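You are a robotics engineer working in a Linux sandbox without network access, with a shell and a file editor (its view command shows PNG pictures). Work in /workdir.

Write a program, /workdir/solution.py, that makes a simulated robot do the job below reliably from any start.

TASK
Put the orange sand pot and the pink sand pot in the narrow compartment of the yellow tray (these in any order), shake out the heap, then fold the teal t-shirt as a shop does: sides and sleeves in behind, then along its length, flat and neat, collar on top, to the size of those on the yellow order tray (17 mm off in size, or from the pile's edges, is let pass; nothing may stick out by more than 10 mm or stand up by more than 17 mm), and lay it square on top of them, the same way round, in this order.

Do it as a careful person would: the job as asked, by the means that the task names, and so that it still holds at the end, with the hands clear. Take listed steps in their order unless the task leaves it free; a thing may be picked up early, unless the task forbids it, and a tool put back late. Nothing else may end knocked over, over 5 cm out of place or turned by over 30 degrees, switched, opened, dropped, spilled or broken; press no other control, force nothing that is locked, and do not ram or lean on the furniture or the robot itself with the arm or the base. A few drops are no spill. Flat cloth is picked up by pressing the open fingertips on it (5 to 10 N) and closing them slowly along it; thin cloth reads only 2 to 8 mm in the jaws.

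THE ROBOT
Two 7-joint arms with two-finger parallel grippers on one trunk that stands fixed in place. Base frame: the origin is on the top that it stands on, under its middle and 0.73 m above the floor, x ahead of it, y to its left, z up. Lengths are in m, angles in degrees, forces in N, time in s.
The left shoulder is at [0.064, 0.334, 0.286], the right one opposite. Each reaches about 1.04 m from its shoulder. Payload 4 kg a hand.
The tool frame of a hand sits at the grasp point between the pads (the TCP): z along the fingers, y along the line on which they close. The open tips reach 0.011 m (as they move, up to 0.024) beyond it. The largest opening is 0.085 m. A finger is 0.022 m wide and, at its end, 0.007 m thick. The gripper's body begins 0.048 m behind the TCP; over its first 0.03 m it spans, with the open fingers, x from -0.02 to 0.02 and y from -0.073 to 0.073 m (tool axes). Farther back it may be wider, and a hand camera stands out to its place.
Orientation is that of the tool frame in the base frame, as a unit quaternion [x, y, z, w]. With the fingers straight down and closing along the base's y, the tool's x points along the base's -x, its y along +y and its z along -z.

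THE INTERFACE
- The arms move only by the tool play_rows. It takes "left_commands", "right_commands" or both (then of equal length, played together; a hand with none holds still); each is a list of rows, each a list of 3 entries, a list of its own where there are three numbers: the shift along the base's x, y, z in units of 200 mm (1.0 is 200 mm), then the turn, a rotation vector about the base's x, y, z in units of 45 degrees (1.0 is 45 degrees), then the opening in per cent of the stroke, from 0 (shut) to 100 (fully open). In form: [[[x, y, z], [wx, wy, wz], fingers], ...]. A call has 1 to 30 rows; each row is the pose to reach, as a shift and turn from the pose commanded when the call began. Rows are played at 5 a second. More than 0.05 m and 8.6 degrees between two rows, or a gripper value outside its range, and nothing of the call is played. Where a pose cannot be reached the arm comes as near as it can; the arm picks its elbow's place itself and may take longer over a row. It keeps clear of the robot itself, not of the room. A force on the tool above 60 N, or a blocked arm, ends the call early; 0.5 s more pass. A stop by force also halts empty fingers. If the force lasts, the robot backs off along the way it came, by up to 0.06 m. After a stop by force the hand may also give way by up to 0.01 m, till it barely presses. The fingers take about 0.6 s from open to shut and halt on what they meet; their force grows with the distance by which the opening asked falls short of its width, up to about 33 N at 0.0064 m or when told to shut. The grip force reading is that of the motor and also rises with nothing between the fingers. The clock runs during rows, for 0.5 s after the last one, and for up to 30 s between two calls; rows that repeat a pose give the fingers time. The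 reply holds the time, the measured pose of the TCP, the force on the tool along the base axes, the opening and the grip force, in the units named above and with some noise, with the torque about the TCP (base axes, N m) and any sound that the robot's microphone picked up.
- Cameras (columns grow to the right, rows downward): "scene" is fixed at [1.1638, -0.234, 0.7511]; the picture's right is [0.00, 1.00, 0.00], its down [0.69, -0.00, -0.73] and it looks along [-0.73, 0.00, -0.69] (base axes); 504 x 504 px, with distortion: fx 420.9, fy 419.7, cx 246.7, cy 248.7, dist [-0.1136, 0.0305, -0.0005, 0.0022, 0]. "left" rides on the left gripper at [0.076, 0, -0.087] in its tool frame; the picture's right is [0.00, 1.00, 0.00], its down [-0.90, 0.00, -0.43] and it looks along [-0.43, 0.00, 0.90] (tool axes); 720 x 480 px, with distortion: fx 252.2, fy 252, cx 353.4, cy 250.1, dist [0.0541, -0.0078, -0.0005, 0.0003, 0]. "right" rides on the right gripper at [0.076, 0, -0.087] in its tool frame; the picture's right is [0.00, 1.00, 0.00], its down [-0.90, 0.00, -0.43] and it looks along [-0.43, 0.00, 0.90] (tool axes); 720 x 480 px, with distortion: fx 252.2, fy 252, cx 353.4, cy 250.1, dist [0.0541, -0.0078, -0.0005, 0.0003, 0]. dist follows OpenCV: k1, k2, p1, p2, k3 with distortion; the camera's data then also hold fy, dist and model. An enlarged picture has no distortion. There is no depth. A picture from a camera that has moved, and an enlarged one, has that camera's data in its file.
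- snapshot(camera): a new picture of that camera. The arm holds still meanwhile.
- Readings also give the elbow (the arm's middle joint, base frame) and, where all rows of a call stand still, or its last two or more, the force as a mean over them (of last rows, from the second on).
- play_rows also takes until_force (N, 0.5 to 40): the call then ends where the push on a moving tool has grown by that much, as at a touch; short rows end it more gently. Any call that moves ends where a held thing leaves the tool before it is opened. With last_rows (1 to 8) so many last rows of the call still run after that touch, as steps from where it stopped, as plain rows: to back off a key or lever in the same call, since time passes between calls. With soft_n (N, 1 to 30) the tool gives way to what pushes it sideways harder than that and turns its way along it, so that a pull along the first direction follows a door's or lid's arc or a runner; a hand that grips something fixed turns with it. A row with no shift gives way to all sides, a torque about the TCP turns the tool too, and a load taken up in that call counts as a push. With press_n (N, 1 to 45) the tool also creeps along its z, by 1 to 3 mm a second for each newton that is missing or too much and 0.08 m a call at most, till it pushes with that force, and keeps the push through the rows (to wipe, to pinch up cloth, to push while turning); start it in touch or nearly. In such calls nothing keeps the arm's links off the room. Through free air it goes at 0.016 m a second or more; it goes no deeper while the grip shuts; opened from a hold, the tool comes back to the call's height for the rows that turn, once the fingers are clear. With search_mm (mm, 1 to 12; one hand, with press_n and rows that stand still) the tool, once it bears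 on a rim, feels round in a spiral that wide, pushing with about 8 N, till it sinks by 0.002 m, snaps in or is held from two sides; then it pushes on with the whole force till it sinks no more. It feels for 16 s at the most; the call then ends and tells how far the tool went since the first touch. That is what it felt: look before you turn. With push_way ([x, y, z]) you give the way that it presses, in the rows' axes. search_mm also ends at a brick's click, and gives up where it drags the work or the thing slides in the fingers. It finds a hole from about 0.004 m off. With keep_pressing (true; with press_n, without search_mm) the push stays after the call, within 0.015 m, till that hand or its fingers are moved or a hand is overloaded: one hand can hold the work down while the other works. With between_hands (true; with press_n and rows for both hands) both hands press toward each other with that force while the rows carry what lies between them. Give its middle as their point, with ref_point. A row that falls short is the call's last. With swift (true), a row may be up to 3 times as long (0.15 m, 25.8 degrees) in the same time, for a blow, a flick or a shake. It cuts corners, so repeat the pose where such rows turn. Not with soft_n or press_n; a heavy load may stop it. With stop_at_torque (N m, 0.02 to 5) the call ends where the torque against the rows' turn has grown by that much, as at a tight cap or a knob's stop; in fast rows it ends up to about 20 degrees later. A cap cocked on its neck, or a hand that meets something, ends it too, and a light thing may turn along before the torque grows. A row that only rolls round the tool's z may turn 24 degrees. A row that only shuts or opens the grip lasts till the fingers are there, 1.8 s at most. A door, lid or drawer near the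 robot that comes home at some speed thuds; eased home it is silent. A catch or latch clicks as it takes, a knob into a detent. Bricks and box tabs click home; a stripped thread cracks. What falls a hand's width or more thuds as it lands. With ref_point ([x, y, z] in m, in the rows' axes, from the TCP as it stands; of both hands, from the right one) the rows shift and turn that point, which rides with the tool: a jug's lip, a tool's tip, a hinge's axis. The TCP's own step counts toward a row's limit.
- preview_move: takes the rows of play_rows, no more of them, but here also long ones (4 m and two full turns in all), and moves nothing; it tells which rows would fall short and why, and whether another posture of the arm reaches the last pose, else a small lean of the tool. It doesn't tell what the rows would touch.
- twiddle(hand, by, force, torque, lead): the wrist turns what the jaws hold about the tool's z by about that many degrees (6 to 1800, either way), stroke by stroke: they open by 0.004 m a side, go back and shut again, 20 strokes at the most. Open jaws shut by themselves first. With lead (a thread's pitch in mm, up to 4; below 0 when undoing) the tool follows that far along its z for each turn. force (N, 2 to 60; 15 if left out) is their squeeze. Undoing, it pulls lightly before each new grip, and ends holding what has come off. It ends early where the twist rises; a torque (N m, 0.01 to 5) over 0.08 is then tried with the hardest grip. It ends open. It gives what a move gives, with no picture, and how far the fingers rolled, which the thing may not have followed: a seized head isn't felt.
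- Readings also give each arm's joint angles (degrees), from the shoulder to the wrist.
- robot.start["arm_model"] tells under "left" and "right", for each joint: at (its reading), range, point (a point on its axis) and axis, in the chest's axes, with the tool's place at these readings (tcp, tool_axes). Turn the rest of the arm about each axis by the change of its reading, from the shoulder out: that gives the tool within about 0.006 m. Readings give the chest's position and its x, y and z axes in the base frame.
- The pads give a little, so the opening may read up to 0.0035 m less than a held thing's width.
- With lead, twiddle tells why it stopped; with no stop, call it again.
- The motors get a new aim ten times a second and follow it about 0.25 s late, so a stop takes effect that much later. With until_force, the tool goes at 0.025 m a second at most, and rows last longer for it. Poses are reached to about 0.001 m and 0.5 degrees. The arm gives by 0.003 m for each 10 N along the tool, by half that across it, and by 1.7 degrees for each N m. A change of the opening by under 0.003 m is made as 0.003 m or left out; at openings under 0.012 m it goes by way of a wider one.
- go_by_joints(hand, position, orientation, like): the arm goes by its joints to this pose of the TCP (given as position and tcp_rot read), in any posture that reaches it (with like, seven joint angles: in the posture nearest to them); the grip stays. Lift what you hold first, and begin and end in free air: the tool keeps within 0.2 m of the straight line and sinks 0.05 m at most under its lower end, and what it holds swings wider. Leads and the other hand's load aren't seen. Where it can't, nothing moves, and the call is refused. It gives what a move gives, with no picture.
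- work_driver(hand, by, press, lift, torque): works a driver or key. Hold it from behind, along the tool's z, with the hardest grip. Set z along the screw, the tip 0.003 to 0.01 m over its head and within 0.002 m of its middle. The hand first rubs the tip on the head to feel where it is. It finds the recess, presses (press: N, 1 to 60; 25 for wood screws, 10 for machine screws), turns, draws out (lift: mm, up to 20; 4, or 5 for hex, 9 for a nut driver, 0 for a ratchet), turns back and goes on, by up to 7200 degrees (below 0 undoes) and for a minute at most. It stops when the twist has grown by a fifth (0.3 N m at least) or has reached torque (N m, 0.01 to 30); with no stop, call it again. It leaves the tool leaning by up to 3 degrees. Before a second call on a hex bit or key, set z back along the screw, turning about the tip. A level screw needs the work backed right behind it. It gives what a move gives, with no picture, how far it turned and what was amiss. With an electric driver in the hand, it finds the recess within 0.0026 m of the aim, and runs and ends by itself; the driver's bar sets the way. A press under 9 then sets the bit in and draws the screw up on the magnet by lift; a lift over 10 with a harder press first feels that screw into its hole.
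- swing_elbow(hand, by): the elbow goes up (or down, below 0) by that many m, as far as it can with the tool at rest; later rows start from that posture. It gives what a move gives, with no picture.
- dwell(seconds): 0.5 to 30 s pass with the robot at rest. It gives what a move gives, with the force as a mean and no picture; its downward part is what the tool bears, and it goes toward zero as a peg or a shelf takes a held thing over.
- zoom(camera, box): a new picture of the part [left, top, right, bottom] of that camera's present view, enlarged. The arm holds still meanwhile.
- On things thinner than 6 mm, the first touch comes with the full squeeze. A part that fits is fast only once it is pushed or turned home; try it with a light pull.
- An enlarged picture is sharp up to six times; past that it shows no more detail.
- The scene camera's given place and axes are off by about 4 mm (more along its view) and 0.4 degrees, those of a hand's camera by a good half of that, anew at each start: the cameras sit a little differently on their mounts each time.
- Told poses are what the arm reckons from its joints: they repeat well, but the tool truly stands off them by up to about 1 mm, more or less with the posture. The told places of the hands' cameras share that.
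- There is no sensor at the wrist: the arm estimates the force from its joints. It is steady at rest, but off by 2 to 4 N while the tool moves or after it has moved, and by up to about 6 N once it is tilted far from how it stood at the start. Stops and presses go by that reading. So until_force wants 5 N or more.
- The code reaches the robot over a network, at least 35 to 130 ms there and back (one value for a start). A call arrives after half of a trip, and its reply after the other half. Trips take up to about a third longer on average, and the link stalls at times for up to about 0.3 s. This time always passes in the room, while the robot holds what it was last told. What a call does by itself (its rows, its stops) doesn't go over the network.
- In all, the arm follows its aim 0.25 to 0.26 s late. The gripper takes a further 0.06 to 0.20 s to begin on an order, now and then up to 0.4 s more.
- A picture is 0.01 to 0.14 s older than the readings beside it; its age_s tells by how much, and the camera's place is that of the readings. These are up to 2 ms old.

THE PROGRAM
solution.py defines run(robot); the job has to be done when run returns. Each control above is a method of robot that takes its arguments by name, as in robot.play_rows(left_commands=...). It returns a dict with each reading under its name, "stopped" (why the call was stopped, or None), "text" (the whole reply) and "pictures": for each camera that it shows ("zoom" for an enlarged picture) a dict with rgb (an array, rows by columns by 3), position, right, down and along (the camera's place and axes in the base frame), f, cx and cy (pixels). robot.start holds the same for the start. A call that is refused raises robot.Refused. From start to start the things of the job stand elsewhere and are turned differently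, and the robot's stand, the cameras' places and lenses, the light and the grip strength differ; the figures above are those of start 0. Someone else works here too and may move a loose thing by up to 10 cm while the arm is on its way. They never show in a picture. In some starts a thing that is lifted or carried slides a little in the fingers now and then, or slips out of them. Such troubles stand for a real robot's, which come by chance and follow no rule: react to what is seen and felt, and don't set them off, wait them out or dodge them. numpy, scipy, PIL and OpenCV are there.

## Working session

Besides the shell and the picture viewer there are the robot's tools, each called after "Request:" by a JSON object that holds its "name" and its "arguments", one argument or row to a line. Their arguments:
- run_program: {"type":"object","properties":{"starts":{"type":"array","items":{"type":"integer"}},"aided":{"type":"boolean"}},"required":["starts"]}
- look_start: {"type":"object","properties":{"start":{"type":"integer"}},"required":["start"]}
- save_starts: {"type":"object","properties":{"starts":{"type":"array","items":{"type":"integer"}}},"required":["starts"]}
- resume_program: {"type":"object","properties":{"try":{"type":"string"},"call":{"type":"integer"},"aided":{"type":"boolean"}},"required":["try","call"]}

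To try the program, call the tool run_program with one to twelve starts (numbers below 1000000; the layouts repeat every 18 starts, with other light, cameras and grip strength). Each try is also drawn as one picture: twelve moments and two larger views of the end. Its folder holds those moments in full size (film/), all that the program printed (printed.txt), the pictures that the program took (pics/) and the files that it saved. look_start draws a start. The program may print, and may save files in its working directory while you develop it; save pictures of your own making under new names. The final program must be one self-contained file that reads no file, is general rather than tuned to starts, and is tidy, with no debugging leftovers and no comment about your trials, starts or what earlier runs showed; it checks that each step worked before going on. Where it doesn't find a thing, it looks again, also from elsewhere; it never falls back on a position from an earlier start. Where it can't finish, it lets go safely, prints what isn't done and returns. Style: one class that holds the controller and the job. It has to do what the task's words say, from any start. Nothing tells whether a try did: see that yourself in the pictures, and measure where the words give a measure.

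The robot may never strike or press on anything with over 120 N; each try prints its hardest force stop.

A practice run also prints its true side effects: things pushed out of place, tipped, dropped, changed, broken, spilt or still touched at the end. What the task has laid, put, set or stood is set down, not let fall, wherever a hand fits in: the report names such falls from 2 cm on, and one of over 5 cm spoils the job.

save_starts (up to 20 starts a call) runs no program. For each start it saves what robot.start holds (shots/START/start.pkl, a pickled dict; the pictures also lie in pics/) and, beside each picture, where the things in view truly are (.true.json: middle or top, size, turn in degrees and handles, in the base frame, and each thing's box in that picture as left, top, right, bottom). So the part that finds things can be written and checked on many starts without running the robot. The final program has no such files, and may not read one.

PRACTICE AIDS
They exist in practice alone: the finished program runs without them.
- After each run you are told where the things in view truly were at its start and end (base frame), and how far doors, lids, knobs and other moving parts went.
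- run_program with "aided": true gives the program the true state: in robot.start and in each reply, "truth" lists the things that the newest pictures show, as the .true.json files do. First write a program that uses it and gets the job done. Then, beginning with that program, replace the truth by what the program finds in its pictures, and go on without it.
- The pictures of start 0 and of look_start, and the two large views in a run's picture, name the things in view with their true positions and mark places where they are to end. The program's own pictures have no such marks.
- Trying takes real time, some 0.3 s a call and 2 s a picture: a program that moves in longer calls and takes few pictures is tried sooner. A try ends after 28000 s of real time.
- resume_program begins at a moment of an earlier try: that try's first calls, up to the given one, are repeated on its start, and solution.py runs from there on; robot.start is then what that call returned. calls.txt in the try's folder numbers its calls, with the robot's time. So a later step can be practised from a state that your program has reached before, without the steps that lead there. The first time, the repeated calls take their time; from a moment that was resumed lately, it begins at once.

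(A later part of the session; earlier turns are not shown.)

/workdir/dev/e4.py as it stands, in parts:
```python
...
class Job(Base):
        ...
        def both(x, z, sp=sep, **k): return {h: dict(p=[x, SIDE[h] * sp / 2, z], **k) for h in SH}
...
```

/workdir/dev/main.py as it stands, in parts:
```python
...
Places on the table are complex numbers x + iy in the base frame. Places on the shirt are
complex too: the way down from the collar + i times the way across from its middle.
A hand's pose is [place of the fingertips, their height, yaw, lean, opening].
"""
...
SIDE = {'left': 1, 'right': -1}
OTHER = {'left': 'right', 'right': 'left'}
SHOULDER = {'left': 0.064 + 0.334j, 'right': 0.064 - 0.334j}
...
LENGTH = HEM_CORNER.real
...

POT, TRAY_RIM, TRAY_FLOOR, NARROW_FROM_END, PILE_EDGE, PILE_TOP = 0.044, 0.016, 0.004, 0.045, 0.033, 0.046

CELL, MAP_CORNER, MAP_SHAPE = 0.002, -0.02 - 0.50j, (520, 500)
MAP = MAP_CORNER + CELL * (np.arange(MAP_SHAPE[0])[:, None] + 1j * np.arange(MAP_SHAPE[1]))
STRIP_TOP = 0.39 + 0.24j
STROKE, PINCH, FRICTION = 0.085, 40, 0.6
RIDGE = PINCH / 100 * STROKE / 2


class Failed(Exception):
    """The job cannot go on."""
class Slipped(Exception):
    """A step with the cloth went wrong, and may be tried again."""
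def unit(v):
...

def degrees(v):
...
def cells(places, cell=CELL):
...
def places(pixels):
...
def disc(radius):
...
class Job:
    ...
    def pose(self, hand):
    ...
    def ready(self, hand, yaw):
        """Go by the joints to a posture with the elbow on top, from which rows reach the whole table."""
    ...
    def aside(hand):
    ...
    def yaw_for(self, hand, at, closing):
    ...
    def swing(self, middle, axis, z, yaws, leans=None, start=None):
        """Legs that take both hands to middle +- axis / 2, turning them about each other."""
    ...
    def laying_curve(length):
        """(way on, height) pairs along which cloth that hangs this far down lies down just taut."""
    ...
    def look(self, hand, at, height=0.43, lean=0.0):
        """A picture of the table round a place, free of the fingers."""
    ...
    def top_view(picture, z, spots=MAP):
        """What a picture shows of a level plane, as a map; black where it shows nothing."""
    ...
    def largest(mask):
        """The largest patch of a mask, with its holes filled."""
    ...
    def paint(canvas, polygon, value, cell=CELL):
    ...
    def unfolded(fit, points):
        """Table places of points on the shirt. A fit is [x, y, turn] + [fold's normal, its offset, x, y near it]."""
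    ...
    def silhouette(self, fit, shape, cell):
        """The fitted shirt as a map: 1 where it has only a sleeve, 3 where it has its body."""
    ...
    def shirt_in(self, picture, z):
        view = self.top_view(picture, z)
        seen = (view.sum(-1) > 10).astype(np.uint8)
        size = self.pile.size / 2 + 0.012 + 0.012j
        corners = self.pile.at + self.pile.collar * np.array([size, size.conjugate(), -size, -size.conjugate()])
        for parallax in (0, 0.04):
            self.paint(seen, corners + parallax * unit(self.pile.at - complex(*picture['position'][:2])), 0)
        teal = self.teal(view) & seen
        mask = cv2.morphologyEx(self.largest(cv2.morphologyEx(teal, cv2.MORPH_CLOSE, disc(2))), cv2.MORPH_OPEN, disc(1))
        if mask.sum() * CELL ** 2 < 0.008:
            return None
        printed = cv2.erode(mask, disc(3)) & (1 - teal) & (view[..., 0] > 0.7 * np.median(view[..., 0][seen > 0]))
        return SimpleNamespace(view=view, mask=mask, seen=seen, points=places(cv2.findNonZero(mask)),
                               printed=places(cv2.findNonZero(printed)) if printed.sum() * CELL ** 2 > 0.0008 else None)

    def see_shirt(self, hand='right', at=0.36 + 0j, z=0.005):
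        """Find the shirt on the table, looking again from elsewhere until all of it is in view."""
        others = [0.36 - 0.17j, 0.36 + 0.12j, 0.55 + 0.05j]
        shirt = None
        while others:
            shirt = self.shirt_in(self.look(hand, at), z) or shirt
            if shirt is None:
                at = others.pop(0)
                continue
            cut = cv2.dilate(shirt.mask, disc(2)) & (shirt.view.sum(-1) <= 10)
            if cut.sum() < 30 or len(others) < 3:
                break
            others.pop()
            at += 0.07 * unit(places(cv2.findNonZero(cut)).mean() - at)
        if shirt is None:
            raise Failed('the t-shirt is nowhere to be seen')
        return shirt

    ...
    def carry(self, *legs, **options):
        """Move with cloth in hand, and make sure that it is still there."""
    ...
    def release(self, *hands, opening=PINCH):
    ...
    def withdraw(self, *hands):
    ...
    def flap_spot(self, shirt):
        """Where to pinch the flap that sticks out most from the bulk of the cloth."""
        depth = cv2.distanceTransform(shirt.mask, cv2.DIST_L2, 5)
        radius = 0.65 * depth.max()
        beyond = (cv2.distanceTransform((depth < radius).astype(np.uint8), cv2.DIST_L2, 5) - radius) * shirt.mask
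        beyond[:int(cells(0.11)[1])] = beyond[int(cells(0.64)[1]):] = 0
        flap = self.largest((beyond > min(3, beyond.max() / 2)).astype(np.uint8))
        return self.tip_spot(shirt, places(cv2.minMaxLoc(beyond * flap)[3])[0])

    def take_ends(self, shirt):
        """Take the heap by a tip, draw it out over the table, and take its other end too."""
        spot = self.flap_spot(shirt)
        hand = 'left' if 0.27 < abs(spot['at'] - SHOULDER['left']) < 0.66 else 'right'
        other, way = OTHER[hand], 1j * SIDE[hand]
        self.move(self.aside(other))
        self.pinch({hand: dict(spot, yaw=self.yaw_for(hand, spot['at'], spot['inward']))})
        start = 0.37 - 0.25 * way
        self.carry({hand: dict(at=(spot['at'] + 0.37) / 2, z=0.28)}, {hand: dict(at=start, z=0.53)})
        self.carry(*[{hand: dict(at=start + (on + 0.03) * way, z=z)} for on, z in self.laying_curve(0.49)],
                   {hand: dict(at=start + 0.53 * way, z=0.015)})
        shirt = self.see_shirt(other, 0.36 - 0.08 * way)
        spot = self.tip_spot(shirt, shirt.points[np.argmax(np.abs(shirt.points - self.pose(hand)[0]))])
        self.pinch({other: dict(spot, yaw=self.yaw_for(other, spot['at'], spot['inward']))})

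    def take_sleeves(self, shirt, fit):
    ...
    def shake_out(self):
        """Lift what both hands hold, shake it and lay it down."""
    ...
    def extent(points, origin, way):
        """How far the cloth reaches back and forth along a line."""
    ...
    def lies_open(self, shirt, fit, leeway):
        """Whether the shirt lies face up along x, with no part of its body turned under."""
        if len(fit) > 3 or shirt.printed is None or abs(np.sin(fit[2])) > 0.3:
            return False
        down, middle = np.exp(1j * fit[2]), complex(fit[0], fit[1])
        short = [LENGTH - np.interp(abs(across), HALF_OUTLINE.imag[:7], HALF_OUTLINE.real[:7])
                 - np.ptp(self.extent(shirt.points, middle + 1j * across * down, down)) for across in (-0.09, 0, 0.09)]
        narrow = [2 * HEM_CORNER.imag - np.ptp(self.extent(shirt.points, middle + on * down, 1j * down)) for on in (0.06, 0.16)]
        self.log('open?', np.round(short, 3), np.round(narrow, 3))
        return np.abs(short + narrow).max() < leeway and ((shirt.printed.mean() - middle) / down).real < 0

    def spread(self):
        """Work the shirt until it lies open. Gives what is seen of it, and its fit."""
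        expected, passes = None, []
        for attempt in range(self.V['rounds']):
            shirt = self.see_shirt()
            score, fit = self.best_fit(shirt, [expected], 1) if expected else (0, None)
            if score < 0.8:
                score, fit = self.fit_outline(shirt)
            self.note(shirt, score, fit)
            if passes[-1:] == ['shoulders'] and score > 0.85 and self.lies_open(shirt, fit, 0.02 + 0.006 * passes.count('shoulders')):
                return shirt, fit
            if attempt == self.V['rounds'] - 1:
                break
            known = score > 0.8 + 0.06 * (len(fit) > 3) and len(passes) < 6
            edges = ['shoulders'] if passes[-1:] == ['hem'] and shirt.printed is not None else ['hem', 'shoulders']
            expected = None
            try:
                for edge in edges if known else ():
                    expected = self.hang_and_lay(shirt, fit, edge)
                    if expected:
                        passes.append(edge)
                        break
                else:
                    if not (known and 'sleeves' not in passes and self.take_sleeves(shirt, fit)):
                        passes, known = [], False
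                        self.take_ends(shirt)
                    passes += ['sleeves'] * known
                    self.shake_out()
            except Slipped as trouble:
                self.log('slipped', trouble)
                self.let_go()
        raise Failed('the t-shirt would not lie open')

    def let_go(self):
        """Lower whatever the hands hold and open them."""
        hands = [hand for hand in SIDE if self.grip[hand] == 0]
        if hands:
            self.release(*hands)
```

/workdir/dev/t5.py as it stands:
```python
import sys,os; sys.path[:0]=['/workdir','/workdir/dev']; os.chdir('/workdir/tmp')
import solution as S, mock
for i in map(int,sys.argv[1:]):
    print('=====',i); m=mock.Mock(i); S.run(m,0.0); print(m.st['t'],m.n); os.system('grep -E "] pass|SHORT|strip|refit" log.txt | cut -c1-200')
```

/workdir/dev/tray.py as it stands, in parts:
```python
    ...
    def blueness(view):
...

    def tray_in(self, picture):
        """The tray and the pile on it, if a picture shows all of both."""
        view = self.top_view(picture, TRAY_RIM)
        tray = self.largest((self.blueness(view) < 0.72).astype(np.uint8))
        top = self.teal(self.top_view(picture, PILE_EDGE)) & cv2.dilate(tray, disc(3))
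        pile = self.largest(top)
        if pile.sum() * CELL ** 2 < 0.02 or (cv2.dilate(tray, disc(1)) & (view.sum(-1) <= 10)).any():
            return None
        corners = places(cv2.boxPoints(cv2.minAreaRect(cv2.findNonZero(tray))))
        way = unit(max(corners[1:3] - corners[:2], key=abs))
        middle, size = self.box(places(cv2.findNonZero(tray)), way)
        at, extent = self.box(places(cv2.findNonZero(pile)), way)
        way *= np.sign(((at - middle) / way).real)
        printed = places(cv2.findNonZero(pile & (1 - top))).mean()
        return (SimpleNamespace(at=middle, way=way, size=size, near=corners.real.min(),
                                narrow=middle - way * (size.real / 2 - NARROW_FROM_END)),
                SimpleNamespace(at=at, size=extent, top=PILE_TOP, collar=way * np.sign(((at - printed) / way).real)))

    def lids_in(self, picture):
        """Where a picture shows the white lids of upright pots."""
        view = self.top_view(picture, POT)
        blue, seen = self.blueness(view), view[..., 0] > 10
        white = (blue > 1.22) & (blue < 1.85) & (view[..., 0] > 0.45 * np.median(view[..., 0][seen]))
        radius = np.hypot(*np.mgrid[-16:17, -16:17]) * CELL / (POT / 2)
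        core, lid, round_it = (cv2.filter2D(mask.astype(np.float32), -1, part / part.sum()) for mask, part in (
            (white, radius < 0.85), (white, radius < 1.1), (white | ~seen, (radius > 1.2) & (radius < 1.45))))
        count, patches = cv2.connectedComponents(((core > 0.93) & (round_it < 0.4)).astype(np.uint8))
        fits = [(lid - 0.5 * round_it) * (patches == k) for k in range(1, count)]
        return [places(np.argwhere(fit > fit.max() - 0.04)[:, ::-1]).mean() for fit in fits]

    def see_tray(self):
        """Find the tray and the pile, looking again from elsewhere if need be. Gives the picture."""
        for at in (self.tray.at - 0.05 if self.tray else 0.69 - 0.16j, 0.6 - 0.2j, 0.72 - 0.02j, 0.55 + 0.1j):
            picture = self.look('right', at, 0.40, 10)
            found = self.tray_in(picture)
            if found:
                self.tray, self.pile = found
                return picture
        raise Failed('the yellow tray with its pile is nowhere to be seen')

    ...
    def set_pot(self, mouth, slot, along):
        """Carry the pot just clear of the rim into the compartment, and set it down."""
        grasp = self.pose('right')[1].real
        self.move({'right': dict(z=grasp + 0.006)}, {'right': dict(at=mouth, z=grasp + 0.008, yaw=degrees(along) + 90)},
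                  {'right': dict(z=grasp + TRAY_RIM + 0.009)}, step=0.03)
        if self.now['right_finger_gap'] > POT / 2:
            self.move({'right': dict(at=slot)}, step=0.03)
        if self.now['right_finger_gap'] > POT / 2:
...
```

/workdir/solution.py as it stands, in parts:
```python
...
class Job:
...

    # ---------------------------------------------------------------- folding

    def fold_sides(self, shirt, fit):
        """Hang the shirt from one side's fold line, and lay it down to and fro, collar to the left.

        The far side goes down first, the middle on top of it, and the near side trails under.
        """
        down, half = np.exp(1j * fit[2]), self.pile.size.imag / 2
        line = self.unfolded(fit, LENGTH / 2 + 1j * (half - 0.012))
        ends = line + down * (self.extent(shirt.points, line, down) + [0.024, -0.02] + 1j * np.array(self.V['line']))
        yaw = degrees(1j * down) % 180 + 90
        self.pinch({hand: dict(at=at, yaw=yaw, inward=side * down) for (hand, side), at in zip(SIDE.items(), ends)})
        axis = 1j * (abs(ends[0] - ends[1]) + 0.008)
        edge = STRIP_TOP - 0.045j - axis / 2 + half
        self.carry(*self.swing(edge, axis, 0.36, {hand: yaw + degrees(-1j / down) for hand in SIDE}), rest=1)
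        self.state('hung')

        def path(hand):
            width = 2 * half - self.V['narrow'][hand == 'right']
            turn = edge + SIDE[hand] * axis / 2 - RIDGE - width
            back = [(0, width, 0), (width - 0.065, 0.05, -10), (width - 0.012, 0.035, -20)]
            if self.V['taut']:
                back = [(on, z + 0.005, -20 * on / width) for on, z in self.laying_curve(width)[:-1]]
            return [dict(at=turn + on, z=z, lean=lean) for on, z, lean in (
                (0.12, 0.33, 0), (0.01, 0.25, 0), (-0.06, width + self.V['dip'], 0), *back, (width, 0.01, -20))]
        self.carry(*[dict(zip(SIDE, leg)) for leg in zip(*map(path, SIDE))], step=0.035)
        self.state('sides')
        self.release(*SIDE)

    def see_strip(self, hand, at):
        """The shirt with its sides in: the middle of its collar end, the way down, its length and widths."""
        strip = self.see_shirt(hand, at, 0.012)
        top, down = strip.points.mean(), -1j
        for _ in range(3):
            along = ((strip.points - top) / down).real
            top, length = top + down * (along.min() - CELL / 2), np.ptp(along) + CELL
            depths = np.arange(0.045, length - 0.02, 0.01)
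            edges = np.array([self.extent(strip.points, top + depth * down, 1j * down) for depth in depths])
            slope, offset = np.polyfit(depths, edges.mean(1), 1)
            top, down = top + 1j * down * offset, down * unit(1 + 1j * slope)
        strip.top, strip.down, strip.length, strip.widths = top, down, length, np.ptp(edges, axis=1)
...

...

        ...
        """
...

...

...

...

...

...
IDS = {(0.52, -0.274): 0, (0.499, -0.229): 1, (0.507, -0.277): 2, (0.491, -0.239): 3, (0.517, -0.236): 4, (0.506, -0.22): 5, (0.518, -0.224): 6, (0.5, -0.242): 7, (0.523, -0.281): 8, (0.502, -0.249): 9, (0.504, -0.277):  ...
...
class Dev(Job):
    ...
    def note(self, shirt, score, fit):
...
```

View /tmp/m.png

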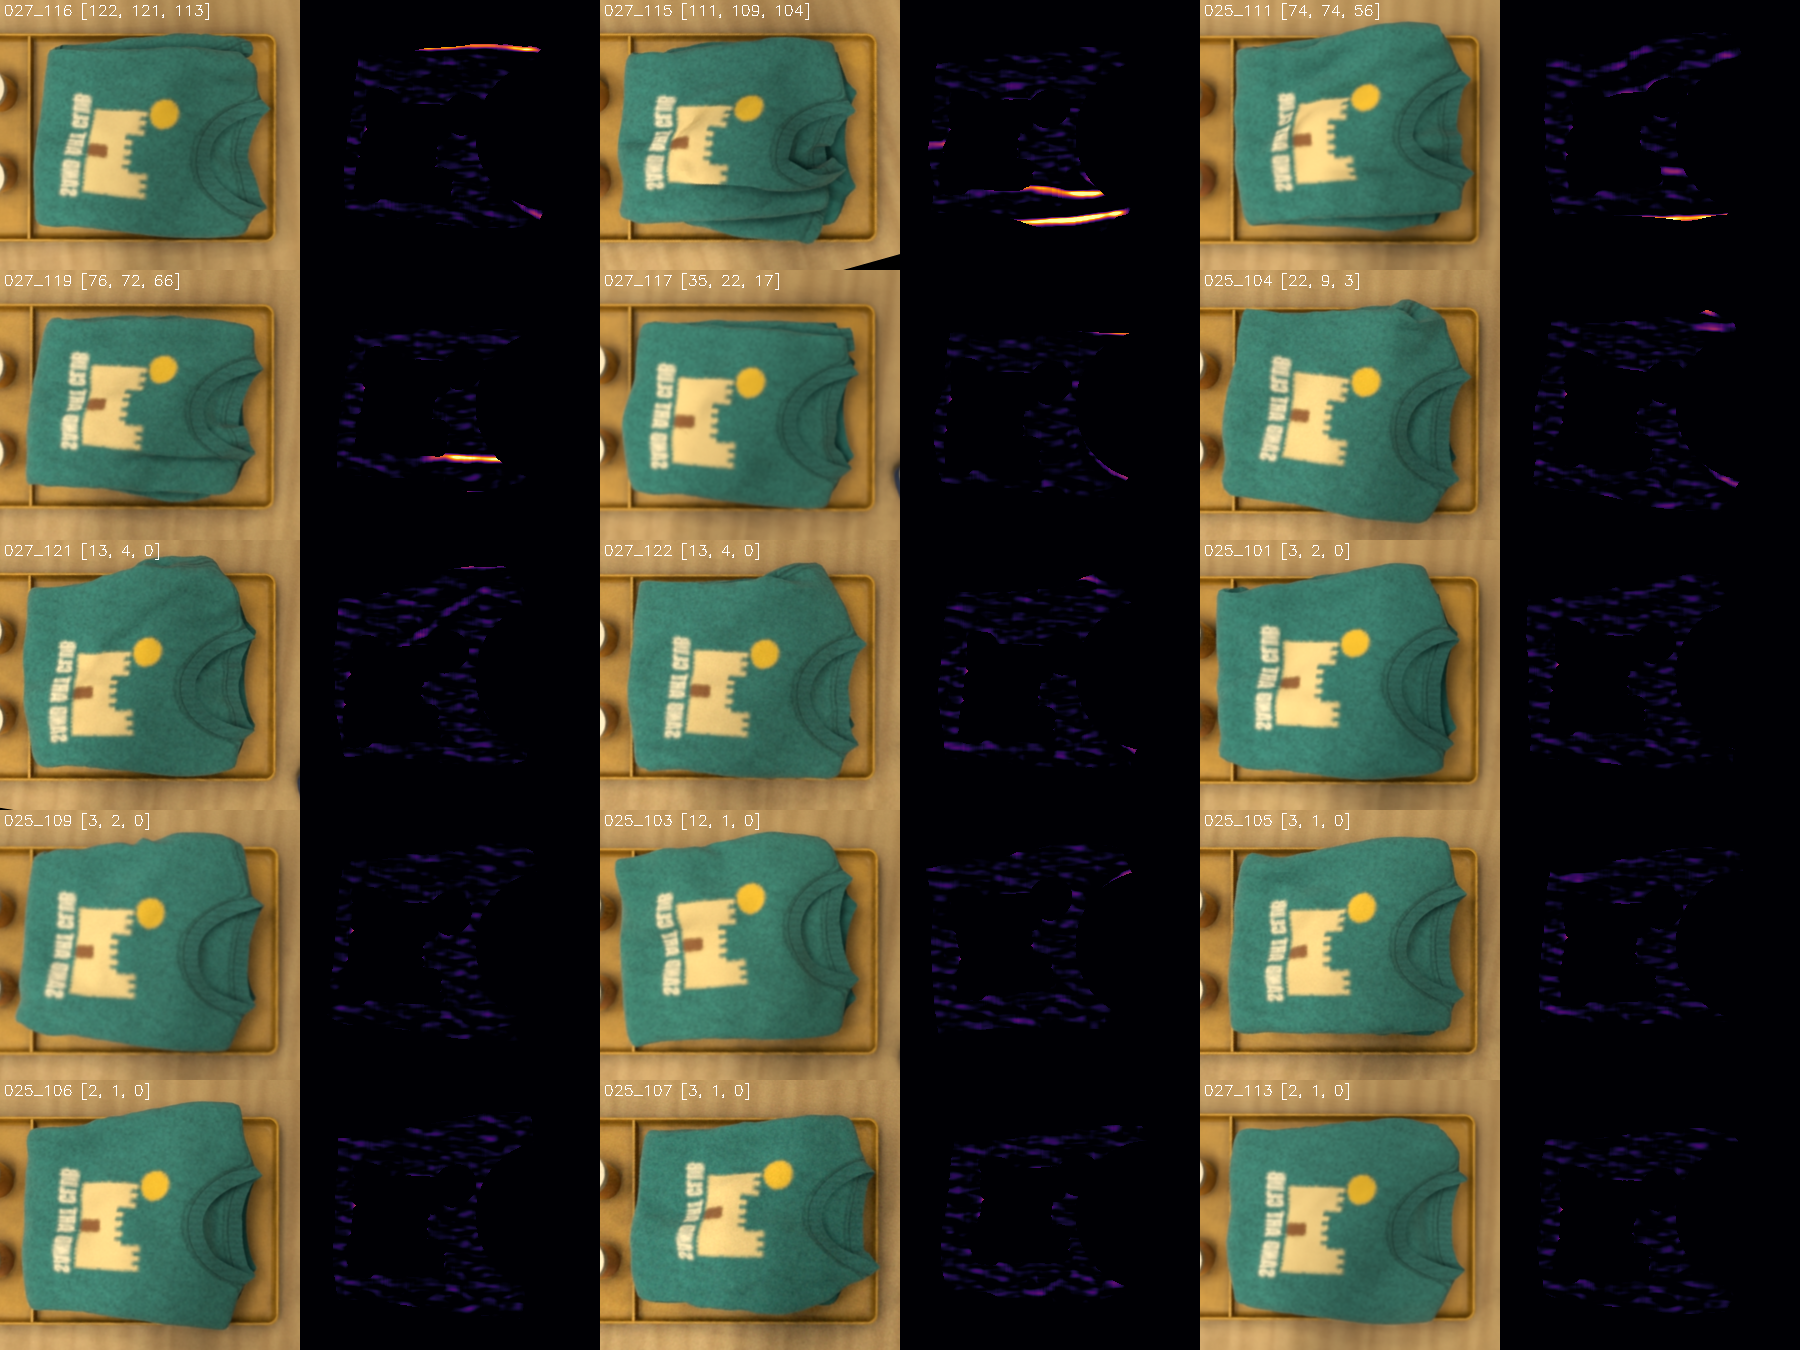

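```bash
cd /workdir/dev; python3 - <<'EOF'
m=open('main.py').read(); t=open('tray.py').read()
def rep(s,a,b):
    assert s.count(a)==1,(s.count(a),a); return s.replace(a,b)

m=rep(m,'''STRIP_TOP = 0.39 + 0.24j
STROKE, PINCH, FRICTION = 0.085, 40, 0.6
RIDGE = PINCH / 100 * STROKE / 2
''','''PACK = np.arange(-0.15, 0.15, 0.001) + 1j * np.arange(-0.135, 0.135, 0.001)[:, None]

STROKE, PINCH, WIDE_PINCH, FRICTION = 0.085, 40, 85, 0.6
STRIP_TOP, FOLD_DEPTH = 0.39 + 0.24j, 0.228
LEAN0, TURN = (21, 13), 3.3

MAY_BE_OFF, MAY_STICK_OUT, MAY_STAND_UP, MAY_CREASE = 0.017, 0.010, 0.017, 0.045
ALLOWANCES = (0.8, 0.8, 0.85, 0.9, 0.95, 1.0, 1.0, 1.0)
''')
m=rep(m,'''POT, TRAY_RIM, TRAY_FLOOR, NARROW_FROM_END, PILE_EDGE, PILE_TOP = 0.044, 0.016, 0.004, 0.045, 0.033, 0.046
''','''POT, TRAY_RIM, TRAY_FLOOR, NARROW_FROM_END = 0.044, 0.016, 0.004, 0.045
PILE_EDGE, PILE_TOP, PACK_TOP, SOFT_EDGES = 0.033, 0.046, 0.067, 0.006 + 0.005j
''')
m=rep(m,'''complex too: the way down from the collar + i times the way across from its middle.
''','''complex too: the way down from the collar + i times the way across from its middle. Places on
the pile count from its middle: the way toward its collar + i times the way across.
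''')
m=rep(m,'''        size = self.pile.size / 2 + 0.012 + 0.012j
        corners = self.pile.at + self.pile.collar * np.array([size, size.conjugate(), -size, -size.conjugate()])
        for parallax in (0, 0.04):
            self.paint(seen, corners + parallax''','''        for parallax in (0, 0.04):
            self.paint(seen, self.footprint() + parallax''')
m=rep(m,"raise Failed('the t-shirt is nowhere to be seen')","raise Slipped('the t-shirt is nowhere to be seen')")
m=rep(m,'''        beyond[:int(cells(0.11)[1])] = beyond[int(cells(0.64)[1]):] = 0
''','''        beyond[(MAP.real < 0.11) | (MAP.real > self.tray.near - 0.03)] = 0
        if beyond.max() <= 0:
            raise Slipped('no flap of the t-shirt lies free')
''')
m=rep(m,'''    def take_ends(self, shirt):
        """Take the heap by a tip, draw it out over the table, and take its other end too."""
        spot = self.flap_spot(shirt)
        hand = 'left' if 0.27 < abs(spot['at'] - SHOULDER['left']) < 0.66 else 'right'
        other, way = OTHER[hand], 1j * SIDE[hand]
        self.move(self.aside(other))
        self.pinch({hand: dict(spot, yaw=self.yaw_for(hand, spot['at'], spot['inward']))})
        start = 0.37 - 0.25 * way
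        self.carry({hand: dict(at=(spot['at'] + 0.37) / 2, z=0.28)}, {hand: dict(at=start, z=0.53)})
''','''    def take_ends(self, shirt):
        """Take the heap by a tip and by its other end."""
        spot = self.flap_spot(shirt)
        hand = 'left' if 0.27 < abs(spot['at'] - SHOULDER['left']) < 0.66 else 'right'
        self.move(self.aside(OTHER[hand]))
        self.pinch({hand: dict(spot, yaw=self.yaw_for(hand, spot['at'], spot['inward']))})
        self.carry({hand: dict(at=(spot['at'] + 0.37) / 2, z=0.28)})
        self.draw_out(hand)

    def draw_out(self, hand):
        """Draw what one hand holds out over the table, and take its far end with the other."""
        other, way = OTHER[hand], 1j * SIDE[hand]
        start = 0.37 - 0.25 * way
        self.carry({hand: dict(at=start, z=0.53)})
''')
m=rep(m,"        self.log('open?', np.round(short, 3), np.round(narrow, 3))\n","")
m=rep(m,"for attempt in range(self.V['rounds']):","for attempt in range(20):")
m=rep(m,"            self.note(shirt, score, fit)\n","")
m=rep(m,'''            if attempt == self.V['rounds'] - 1:
                break
''','')
m=rep(m,'''            except Slipped as trouble:
                self.log('slipped', trouble)
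''','''            except Slipped:
''')
m=m[:m.index('    def let_go(self):')]+'''    def let_go(self):
        """Open the hands. Cloth that hangs from them is first lowered onto the middle of the table."""
        shut = [hand for hand in SIDE if self.grip[hand] == 0]
        poses = {hand: self.pose(hand) for hand in shut if self.holds(hand)}
        if any(pose[1].real > 0.04 for pose in poses.values()):
            shift = 0.40 - np.mean([self.pose(hand)[0] for hand in shut])
            goals = {hand: dict(at=self.pose(hand)[0] + shift, lean=self.pose(hand)[3]) for hand in shut}
            self.move({hand: dict(z=0.35) for hand in shut}, goals, {hand: dict(z=0.05) for hand in shut})
        if shut:
            self.release(*shut)
'''

t=rep(t,t[t.index('    def tray_in('):t.index('    def lids_in(')],'''    def footprint(self):
        """Corners of a rectangle a little larger than the pile."""
        half = self.pile.size / 2 + 0.01 + 0.01j
        return self.pile.at + self.pile.collar * np.array([half, half.conjugate(), -half, -half.conjugate()])

    def tray_in(self, picture, covered):
        """The tray and the pile on it, if a picture shows all of both. A covered pile goes with the tray."""
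        view = self.top_view(picture, TRAY_RIM)
        yellow = (self.blueness(view) < 0.72).astype(np.uint8)
        tray = self.largest(self.paint(yellow.copy(), self.footprint(), 1)) & yellow if covered else self.largest(yellow)
        if tray.sum() * CELL ** 2 < 0.01 or (cv2.dilate(tray, disc(1)) & (view.sum(-1) <= 10)).any():
            return None
        corners = places(cv2.boxPoints(cv2.minAreaRect(cv2.findNonZero(tray))))
        way = unit(max(corners[1:3] - corners[:2], key=abs))
        middle, size = self.box(places(cv2.findNonZero(tray)), way)
        if covered:
            if abs(size - self.tray.size) > 0.01:
                return None
            way *= np.sign((way / self.tray.way).real)
            turn = way / self.tray.way
            pile = SimpleNamespace(**dict(vars(self.pile), at=middle + (self.pile.at - self.tray.at) * turn,
                                          collar=self.pile.collar * turn))
        else:
            pile = self.pile_in(picture, tray, way)
            if pile is None:
                return None
            way *= np.sign(((pile.at - middle) / way).real)
        return SimpleNamespace(at=middle, way=way, size=size, near=corners.real.min(),
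                               narrow=middle - way * (size.real / 2 - NARROW_FROM_END)), pile

    def pile_in(self, picture, tray, way):
        """The pile on the tray. Its collar is at the end farther from its print."""
        teal = self.teal(self.top_view(picture, PILE_EDGE)) & cv2.dilate(tray, disc(3))
        pile = self.largest(teal)
        if pile.sum() * CELL ** 2 < 0.02 or not (pile > teal).any():
            return None
        at, size = self.box(places(cv2.findNonZero(pile)), way)
        printed = MAP[pile > teal].mean() - at
        collar = -way * np.sign((printed / way).real)
        return SimpleNamespace(at=at, size=size + SOFT_EDGES, collar=collar, printed=printed / collar)

''')
t=rep(t,'    def see_tray(self):','    def see_tray(self, covered=False):')
t=rep(t,'self.tray_in(picture)\n','self.tray_in(picture, covered)\n')
t=rep(t,'''        raise Failed('the yellow tray with its pile is nowhere to be seen')''','''        raise (Slipped if covered else Failed)('the yellow tray with its pile cannot be made out')''')
t=rep(t,'''"""Carry the pot just clear of the rim into the compartment, and set it down."""''','''"""Carry the pot low to the tray, lift it over the rim with room for it to sag, and set it down."""''')
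t=rep(t,'grasp + TRAY_RIM + 0.009','grasp + TRAY_RIM + 0.025')

f='''
    # ---------------------------------------------------------------- folding

    def spine(self, shirt, fit):
        """The middle of the open shirt's collar, and the way down from there to the middle of its hem."""
        top, down = self.unfolded(fit, 0), np.exp(1j * fit[2])
        local, tips = (shirt.points - top) / down, []
        for across in (0.054, -0.054):
            band = local[np.abs(local.imag - across) < 0.035]
            tips.append(band[band.real < band.real.min() + 0.003].mean())
        neck = top + down * np.mean(tips)
        return neck, unit(self.unfolded(fit, LENGTH) - neck)

    def fold_sides(self, shirt, fit):
        """Hang the shirt from one side's fold line, and lay it down to and fro, collar to the left.

        The far side goes down first, the middle on top of it, and the near side trails under.
        """
        neck, down = self.spine(shirt, fit)
        half, ridge = self.pile.size.imag / 2, PINCH / 100 * STROKE / 2
        line = neck + down * (LENGTH / 2 + 1j * (half - 0.015))
        ends = line + down * (self.extent(shirt.points, line, down) + [0.024 + 0.005j, -0.02 + 0.009j])
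        yaw = degrees(1j * down) % 180 + 90
        self.pinch({hand: dict(at=at, yaw=yaw, inward=side * down) for (hand, side), at in zip(SIDE.items(), ends)})
        axis = 1j * (abs(ends[0] - ends[1]) + 0.008)
        edge = STRIP_TOP - 0.045j - axis / 2 + half
        self.carry(*self.swing(edge, axis, 0.36, {hand: yaw + degrees(-1j / down) for hand in SIDE}), rest=1)

        def path(hand):
            width = 2 * half - (0.054 if hand == 'left' else 0.059)
            turn = edge + SIDE[hand] * axis / 2 - ridge - width
            back = [(on, z + 0.005, -20 * on / width) for on, z in self.laying_curve(width)[:-1]]
            return [dict(at=turn + on, z=z, lean=lean) for on, z, lean in (
                (0.12, 0.33, 0), (0.01, 0.25, 0), (-0.06, width - 0.012, 0), *back, (width, 0.01, -20))]
        self.carry(*[dict(zip(SIDE, leg)) for leg in zip(*map(path, SIDE))], step=0.035)
        self.release(*SIDE)

    def see_strip(self):
        """The shirt with its sides in, if they are in all along: its points, its collar end and the way down."""
        shirt = self.see_shirt('right', STRIP_TOP - 0.22j, 0.012)
        top, down = shirt.points.mean(), -1j
        for _ in range(3):
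            along = ((shirt.points - top) / down).real
            if np.ptp(along) < LENGTH - 0.025 or shirt.printed is None:
                raise Slipped('the t-shirt does not lie straight and face up with its sides in')
            top, depths = top + down * (along.min() - CELL / 2), np.arange(0.045, np.ptp(along) - 0.02, 0.01)
            edges = np.array([self.extent(shirt.points, top + depth * down, 1j * down) for depth in depths])
            slope, offset = np.polyfit(depths, edges.mean(1), 1)
            top, down = top + 1j * down * offset, down * unit(1 + 1j * slope)
        excess = np.ptp(edges, axis=1) - self.pile.size.imag
        if excess.max() > 0.012 or np.median(excess) < -0.028:
            raise Slipped('the sides of the t-shirt are not in to the width of the pile')
        return shirt.points, top, down

    def lay_on_pile(self, points, top, down):
        """Lift the strip by its fold line, so that it doubles, and lay it on the pile, its ends first.

        The pinches are wide and well in from the edges. The hands lean apart to keep clear of each
        other, and farther than they did to pinch, which keeps the sides shut while the strip hangs.
        """
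        free, line = FOLD_DEPTH - WIDE_PINCH / 100 * STROKE / 2, top + FOLD_DEPTH * down
        ends = self.extent(points, line, 1j * down) + [0.048, -0.048]
        middle, span, up = line + 1j * down * ends.mean(), np.ptp(ends), -down

        def leg(at, z, way, leans, skew=0.004, **more):
            return {hand: dict(at=at + side * (0.5j * span + skew) * way, z=z, yaw=degrees(way) - 90 * side,
                               lean=-1j * way * lean, inward=-1j * side * way, **more)
                    for (hand, side), lean in zip(SIDE.items(), leans)}
        spots = leg(middle, 0.012, up, LEAN0, 0)
        self.move(self.aside('right'))
        self.ready('left', spots['left']['yaw'])
        self.move({'left': dict(spots['left'], at=middle - 0.11 + 0.1j, z=0.13, lean=10)})
        self.pinch({'right': spots['right']}, 0.004, WIDE_PINCH)
        self.move({'right': dict(spots['right'], lean=-1j * up * (LEAN0[0] - 27))})
        self.pinch({'left': spots['left']}, 0.004, WIDE_PINCH)

        way, slip, leans = self.pile.collar * np.exp(-1j * np.radians(TURN)), 0.03, (28 - 12j, 3 + 20j)
        touch = self.pile.at - self.pile.collar * FOLD_DEPTH / 2 + way * (FOLD_DEPTH + 0.014 + slip)
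        end = touch - way * (free + slip)
        self.carry(leg(middle, 0.1, up, (LEAN0[0] - 10j, LEAN0[0] - 26 + 5j)), leg(middle, PILE_TOP + free + 0.04, up, (24 - 15j, -3 + 8j)),
                   step=0.03)
        self.carry(leg(touch + 0.01 * way, PILE_TOP + free + 0.03, way, (27 - 18j, 3 + 12j)), rest=2, step=0.03)
        self.carry(*[leg(touch - way * (on + slip * min(1, 3 * on / free)), PILE_TOP + 0.008 + z, way, (27 - 16j, 3 + 15j))
                     for on, z in self.laying_curve(free)[:-1]], leg(end, PILE_TOP + 0.022, way, leans), step=0.03)
        self.move(leg(end - 0.012 * way, PILE_TOP + 0.022, way, leans, grip=45), step=0.004)
        self.move(leg(end - 0.05 * way, PILE_TOP + 0.03, way, leans), step=0.015)
        self.withdraw(*SIDE)

    # ---------------------------------------------------------------- smoothing and checking

    def survey(self):
        """What lies on the pile, as maps over PACK. Its heights are where three pictures show the same grain."""
        spots = self.pile.at + self.pile.collar * PACK
        pictures = [self.look('right', self.pile.at + shift, 0.30, 12) for shift in (-0.02 - 0.06j, -0.02 + 0.06j, 0.03)]

        def mismatch(z):
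            greys = [np.log(self.top_view(picture, z, spots).sum(-1) + 10) for picture in pictures]
            grains = [grey - cv2.GaussianBlur(grey, (0, 0), 3) for grey in greys]
            grains = [grain / np.sqrt(cv2.GaussianBlur(grain ** 2, (0, 0), 3) + 1e-6) for grain in grains]
            return cv2.GaussianBlur(np.var(grains, axis=0), (0, 0), 4) + 8 * max(0, z - PACK_TOP)
        view = self.top_view(pictures[-1], PACK_TOP - 0.008, spots)
        teal = self.teal(view)
        cloth, levels = self.largest(teal), np.arange(0.03, 0.11, 0.001)
        best = np.argmin([mismatch(z) for z in levels], axis=0).astype(np.uint8)
        return SimpleNamespace(view=view, teal=teal, cloth=cloth,
                               heights=levels[cv2.morphologyEx(best * cloth, cv2.MORPH_OPEN, disc(5))])

    @staticmethod
    def longest_crease(pack):
        """Length of the longest dark line along the pack: a pleat, or the edge of a layer that sticks out."""
        plain = cv2.erode(pack.cloth, disc(10)) & cv2.erode(pack.teal, disc(6)) & (np.abs(PACK - 0.1) > 0.075)
        grey = cv2.GaussianBlur(np.log(pack.view.sum(-1) + 10), (0, 0), sigmaX=4, sigmaY=1)
        dark = plain & (cv2.morphologyEx(grey, cv2.MORPH_BLACKHAT, np.ones((11, 1), np.uint8)) > 0.1)
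        return 0.001 * cv2.connectedComponentsWithStats(dark)[2][1:, cv2.CC_STAT_WIDTH].max(initial=0)

    def flaws(self, pack):
        """Each flaw of the pack, as a share of what may pass."""
        cloth, size = pack.cloth > 0, self.pile.size
        along, across = np.abs(PACK.real[0] + 0.0125) < 0.0825, np.abs(PACK.imag[:, 0]) < 0.065
        sides = [np.where(cloth, sign * PACK.imag, 0).max(0)[along] for sign in (1, -1)]
        fold, collar = np.where(cloth, -PACK.real, 0).max(1)[across], np.where(cloth, PACK.real, 0).max()
        widths = [np.median(sides[0] + sides[1]), (sides[0] + sides[1]).max()]
        edges = [f(side) - size.imag / 2 for side in sides for f in (np.median, np.max)]
        edges += [end - size.real / 2 for end in (np.median(fold), fold.max(), collar)]
        level, printed = np.median(pack.heights[np.ix_(across, along)]), PACK[pack.cloth > pack.teal]
        return {
            'is not on the pile': (PACK_TOP - level) / MAY_STAND_UP,
            'is not face up, the same way round': abs(printed.mean() - self.pile.printed) / 0.035 if len(printed) > 2000 else np.inf,
            'is off in size': np.abs([fold.max() + collar - size.real, *(np.array(widths) - size.imag)]).max() / MAY_BE_OFF,
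            'is off the edges of the pile': np.abs(edges).max() / MAY_BE_OFF,
            'sticks out': max(edge.max() - np.percentile(edge, 60) for edge in (*sides, fold)) / MAY_STICK_OUT,
            'is creased': self.longest_crease(pack) / MAY_CREASE,
            'stands up': (pack.heights.max() - min(level, PACK_TOP)) / MAY_STAND_UP}

    def pat(self, spots, depth):
        """Pat places on the pack down to this far over the pile."""
        over = [dict(at=self.pile.at + self.pile.collar * spot, z=PACK_TOP + 0.033, yaw=degrees(self.pile.collar) + 90, grip=28)
                for spot in spots]
        legs = [leg for pose in over for leg in (pose, dict(z=PILE_TOP + depth), dict(z=pose['z']))]
        if not self.move(*[{'right': leg} for leg in [dict(over[0], z=0.14)] + legs]):
            self.withdraw('right')

    @staticmethod
    def humps(pack):
        """The highest places of the pack."""
        heights = cv2.GaussianBlur(pack.heights, (0, 0), 4) * (np.abs(PACK.real) < 0.1) * (np.abs(PACK.imag) < 0.08)
        spots = []
        for _ in range(8):
            spots.append(PACK.flat[heights.argmax()])
            heights[np.abs(PACK - spots[-1]) < 0.02] = 0
        return spots

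    def smooth(self):
        """Pat the pack flat for as long as that can make it pass. Gives its flaws."""
        self.see_tray(covered=True)
        self.pat([complex(along, across) for across in (0.022, -0.022, 0.066, -0.066) for along in (-0.075, -0.02, 0.025, 0.07)], 0.009)
        for again in (True, True, False):
            pack = self.survey()
            flaws = self.flaws(pack)
            if not again or flaws['stands up'] < 0.7 or any(share > 1 for flaw, share in flaws.items() if flaw != 'stands up'):
                return flaws
            self.pat(self.humps(pack), 0.007)

    def take_back(self):
        """If the shirt lies on the pile, take it off by its collar and shake it out again."""
        pack = self.survey()
        on_pile = (pack.heights > PILE_TOP + 0.01) & (np.abs(PACK.real) < 0.105) & (np.abs(PACK.imag) < 0.09)
        spots = PACK[cv2.erode(on_pile.astype(np.uint8), disc(15)) > 0]
        if len(spots) < 1000:
            return
        at = self.pile.at + self.pile.collar * spots[np.argmin(np.abs(spots - (0.1 + 0.04j)))]
        self.pinch({'right': dict(at=at, yaw=self.yaw_for('right', at, self.pile.collar), inward=-self.pile.collar)}, PILE_TOP + 0.006)
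        self.carry({'right': dict(z=0.3)}, {'right': dict(at=0.42 + 1j * at.imag, z=0.45)})
        self.draw_out('right')
        self.shake_out()

    # ---------------------------------------------------------------- the job

    def put_shirt(self):
        """Fold the shirt onto the pile; take it back and fold it anew until it passes with a margin."""
        for attempt, allowance in enumerate(ALLOWANCES):
            try:
                if attempt:
                    self.take_back()
                self.fold_sides(*self.spread())
                self.see_tray()
                self.lay_on_pile(*self.see_strip())
                faults = ['the folded t-shirt ' + flaw for flaw, share in self.smooth().items() if share > allowance]
            except (Slipped, self.robot.Refused) as trouble:
                faults = [str(trouble)]
                self.let_go()
            if not faults:
                return
        raise Failed('; '.join(faults))

    def run(self):
        steps = {'putting the sand pots in the narrow compartment': self.put_pots,
                 'folding the t-shirt onto the pile': self.put_shirt}
        try:
            self.ready('right', 180)
            self.ready('left', 90)
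            for name, step in list(steps.items()):
                step()
                del steps[name]
            print('Done: the sand pots are in the narrow compartment, and the t-shirt lies folded on the pile.')
        except (Failed, self.robot.Refused) as trouble:
            print(f'Not done: {" and ".join(steps)} ({trouble}).')
            self.let_go()
        for hand in SIDE:
            self.move(self.aside(hand))


def run(robot):
    Job(robot).run()
'''
open('final.py','w').write(m+t+f)
EOF
cat > wrap.py <<'EOF'


import time, json, traceback
class Dev(Job):
    def __init__(self, robot):
        super().__init__(robot)
        self.t0 = time.time(); self.file = open('log.txt', 'w'); self.n = 0; self.cam = 'right'
        self.truth = robot.start.get('truth'); self.k = 0
    def log(self, *a):
        print(f'[{self.now["t"]:.1f} {time.time()-self.t0:.0f}s]', *a, file=self.file, flush=True)
    def fmt(self, h):
        p = self.pose(h)
        return f"{h[0]} ({p[0].real:.3f},{p[0].imag:.3f},{p[1].real:.4f}) yaw {p[2].real:.0f} lean ({p[3].real:.0f},{p[3].imag:.0f}) gap {self.now[h+'_finger_gap']} F {self.now[h+'_wrist_force']} q {[round(a) for a in self.now[h+'_joint angles']]} el {np.round(self.now[h+'_elbow'],2).tolist()}"
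    def move(self, *legs, **kw):
        ok = super().move(*legs, **kw)
        hands = [h for h in SIDE if any(h in l for l in legs)]
        if not ok and 'press_n' not in kw or self.now['stopped']:
            self.log('!! SHORT', self.now['stopped'], {h: {k: np.round(v, 3) for k, v in legs[-1].get(h, {}).items()} for h in hands}, self.now['text'][:300].replace('\n', ' '))
        for h in hands: self.log('    ', 'press' if 'press_n' in kw else 'move', self.fmt(h))
        return ok
    def thing(self, name):
        for x in self.truth or []:
            if x['name'] == name: return x
    def picture(self, hand, *a):
        self.cam = hand
        real = self.robot
        class Spy:
            start = real.start
            def zoom(s, **k):
                r = real.zoom(**k); self.truth = r.get('truth'); return r
        self.robot = Spy()
        try: p = super().picture(hand, *a)
        finally: self.robot = real
        t = self.thing('teal t-shirt')
        if t: self.log('truth', {k: t[k] for k in ('own_corners', 'neck', 'lies_open', 'top_z')}, t['centre'][2])
        return p
    def save(self, tag, view, crop=True, name='v'):
        self.n += 1
        im = np.clip(view, 0, 255).astype(np.uint8)
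        if crop: im = im[45:345, 70:450]
        im = np.ascontiguousarray(im[:, :, ::-1]); cv2.putText(im, tag, (3, 14), 0, 0.45, (255, 255, 255), 1)
        cv2.imwrite(f'{name}{self.n:02d}.png', im)
    def colour(self, view):
        return view * self.wood.get(self.cam, 1)
    def see_shirt(self, *a):
        s = super().see_shirt(*a); t = self.thing('teal t-shirt') or {}
        self.save(f"{self.now['t']:.0f}s open {t.get('lies_open')} top {t.get('top_z')}", self.colour(s.view))
        return s
    def fit_outline(self, shirt):
        r = super().fit_outline(shirt); self.log('fit', round(r[0], 3), np.round(r[1], 3).tolist()); return r
    def see_strip(self):
        p, top, down = super().see_strip()
        w = [round(float(np.ptp(self.extent(p, top + d * down, 1j * down))), 3) for d in np.arange(0.045, 0.42, 0.03)]
        self.log('strip', np.round(top, 3), round(degrees(down), 1), 'len', round(np.ptp(((p - top) / down).real) + CELL, 3), 'widths', w)
        return p, top, down
    def see_tray(self, covered=False):
        r = super().see_tray(covered); self.log('tray', covered, self.tray, self.pile, [x for x in self.truth or [] if x['name'].startswith(('folded', 'yellow'))]); return r
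    def pinch(self, spots, *a):
        self.log('pinch', {h: np.round(s['at'], 3).item() for h, s in spots.items()}, a)
        super().pinch(spots, *a)
    def survey(self):
        s = super().survey(); t = self.thing('teal t-shirt') or {}
        F = {k: round(float(v), 2) for k, v in Job.flaws(self, s).items()}
        self.log('survey', dict(flaws=F, pile=(complex(self.pile.at), complex(self.pile.collar)), truth=t, lean=LEAN0, turn=TURN, k=self.k, n=self.n + 1))
        im = np.ascontiguousarray(np.clip(self.colour(s.view), 0, 255).astype(np.uint8))
        hm = np.ascontiguousarray(cv2.applyColorMap(np.clip((s.heights - 0.046) / 0.04 * 255, 0, 255).astype('B'), cv2.COLORMAP_TURBO)[:, :, ::-1])
        for i in (im, hm): cv2.rectangle(i, (150 - 114, 135 - 94), (150 + 114, 135 + 94), (255, 0, 0), 1)
        self.save(f"top {t.get('top_z')} " + ' '.join(f'{v:.2f}' for v in F.values()), np.hstack([im, hm]), False, 'p')
        return s
def traced(name):
    def method(self, *a, **k):
        self.log('>>', name, *[x for x in a if isinstance(x, str)])
        try: r = getattr(Job, name)(self, *a, **k)
        except Exception as e:
            self.log('<< EXC', name, repr(e)); raise
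        self.log('<<', name)
        return r
    setattr(Dev, name, method)
for _n in 'put_pots spread take_ends take_sleeves shake_out hang_and_lay fold_sides lay_on_pile smooth take_back let_go'.split(): traced(_n)
EOF
cat > real2.py <<'EOF'

ORDER = [n % 18 for n in range(124, 136)]
ALLOWANCES = (0.0, 0.8)
def run(robot):
    class D(Dev):
        def lay_on_pile(s, *a):
            global LEAN0
            LEAN0 = [(17, 13), (21, 18), (21, 13), (17, 18)][(ORDER.index(me) + s.k) % 4]; s.k += 1
            super().lay_on_pile(*a)
    s = D(robot)
    me = IDS[min(IDS, key=lambda k: np.hypot(*(np.array(k) - s.thing('orange sand pot')['centre'][:2])))]
    s.log(me)
    try: s.run()
    except Exception:
        s.log(traceback.format_exc()); print(traceback.format_exc()[-300:])
EOF
cat > dry2.py <<'EOF'

class Dry(Dev):
    def holds(self, *hands): return all(self.grip[h] < 1 for h in hands)
    def move(self, *legs, **kw):
        kw.pop('press_n', None)
        return super().move(*legs, **kw)
    def fake(self, mask, printed=0j):
        mask = (mask > 0).astype(np.uint8)
        view = np.full(MAP_SHAPE + (3,), 100, np.float32); view[mask > 0] = (50, 120, 118)
        return SimpleNamespace(view=view, mask=mask, seen=np.ones_like(mask), points=places(cv2.findNonZero(mask)), printed=np.array([printed]))
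    def see_shirt(self, hand='right', at=0.36 + 0j, z=0):
        self.look(hand, at)
        return self.queue.pop(0)
    def put_pots(self): pass
    def see_tray(self, covered=False): self.look('right', self.tray.at - 0.05, 0.40, 10)
    def survey(self):
        for shift in (-0.02 - 0.06j, -0.02 + 0.06j, 0.03): self.look('right', self.pile.at + shift, 0.30, 12)
        cloth = ((np.abs(PACK.real) < 0.114) & (np.abs(PACK.imag) < 0.094)).astype('B')
        return SimpleNamespace(view=np.full(PACK.shape + (3,), 100, 'f'), cloth=cloth, teal=cloth & (np.abs(PACK + 0.04) > 0.035), heights=cloth * (0.07 + 0.12 * np.abs(PACK)))
    def script(self, k):
        Z = lambda: np.zeros(MAP_SHAPE, np.uint8)
        h = np.array([.35 - .11j, .31 - .08j, .28 - .12j, .24 - .08j, .15 - .13j, .16 - .23j, .28 - .24j, .3 - .16j])
        heap = self.fake(self.paint(Z(), h if k % 2 else 0.487 - 0.322j - h, 1))
        bundle = lambda s: self.fake(self.paint(Z(), np.array([.37 + .27j * s, .43, .39 - .22j * s, .33 - .1j * s]), 1))
        ss = self.fake(self.silhouette([.335, 0, 0 , np.pi, 0, .25, 0], MAP_SHAPE, CELL))
        flat = lambda y=0: self.fake(self.silhouette([.335, y, 0], MAP_SHAPE, CELL), 0.28)
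        box = lambda a, b: self.fake(self.paint(Z(), np.array([.303 + 1j * a, .477 + 1j * a, .477 + 1j * b, .303 + 1j * b]), 1))
        rest = [ss, flat(-0.035), flat(-0.01), box(.235, -.205)]
        self.queue = [heap, bundle(1)] + rest + [bundle(-1)] + rest
ALLOWANCES = (0.0, 0.8)
def run(robot, floor=0):
    s = Dry(robot)
    N = [t for t in robot.start['truth'] if t['name'].startswith('narrow')][0]
    v = 1j * np.exp(1j * np.radians(N['yaw']))
    s.pile = SimpleNamespace(at=complex(*N['top'][:2]) + 0.178 * v, collar=v, size=0.228 + 0.1885j, printed=-0.04)
    s.tray = SimpleNamespace(near=s.pile.at.real - 0.13, at=s.pile.at - 0.04j)
    s.script(0); s.run()
EOF
cat final.py wrap.py dry2.py > ../solution.py; python3 t5.py 0 1 4 7 2>&1 | grep -v "'wall'\|] strip\|] pass\|q7left\|q7right\|strip held"
```

```text
===== 0
  !! 87 ['lay_on_pile', 'carry'] {'arms': (0.019, (25, 16), array([0.72, 0.1 , 0.37]), array([ 0.78, -0.01,  0.36]))}
  !! 88 ['lay_on_pile', 'carry'] {'arms': (0.022, (25, 16), array([0.74, 0.09, 0.34]), array([ 0.8 , -0.02,  0.34]))}
  !! 219 ['lay_on_pile', 'carry'] {'arms': (0.019, (25, 16), array([0.72, 0.1 , 0.37]), array([ 0.78, -0.01,  0.36]))}
  !! 220 ['lay_on_pile', 'carry'] {'arms': (0.022, (25, 16), array([0.74, 0.09, 0.34]), array([ 0.8 , -0.02,  0.34]))}
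Not done: folding the t-shirt onto the pile (the folded t-shirt stands up).
426.9999999999999 263
===== 1
Not done: folding the t-shirt onto the pile (the folded t-shirt stands up).
423.0 263
===== 4
Not done: folding the t-shirt onto the pile (the folded t-shirt stands up).
421.99999999999994 263
===== 7

Not done: folding the t-shirt onto the pile (the folded t-shirt stands up).
421.59999999999997 263
```

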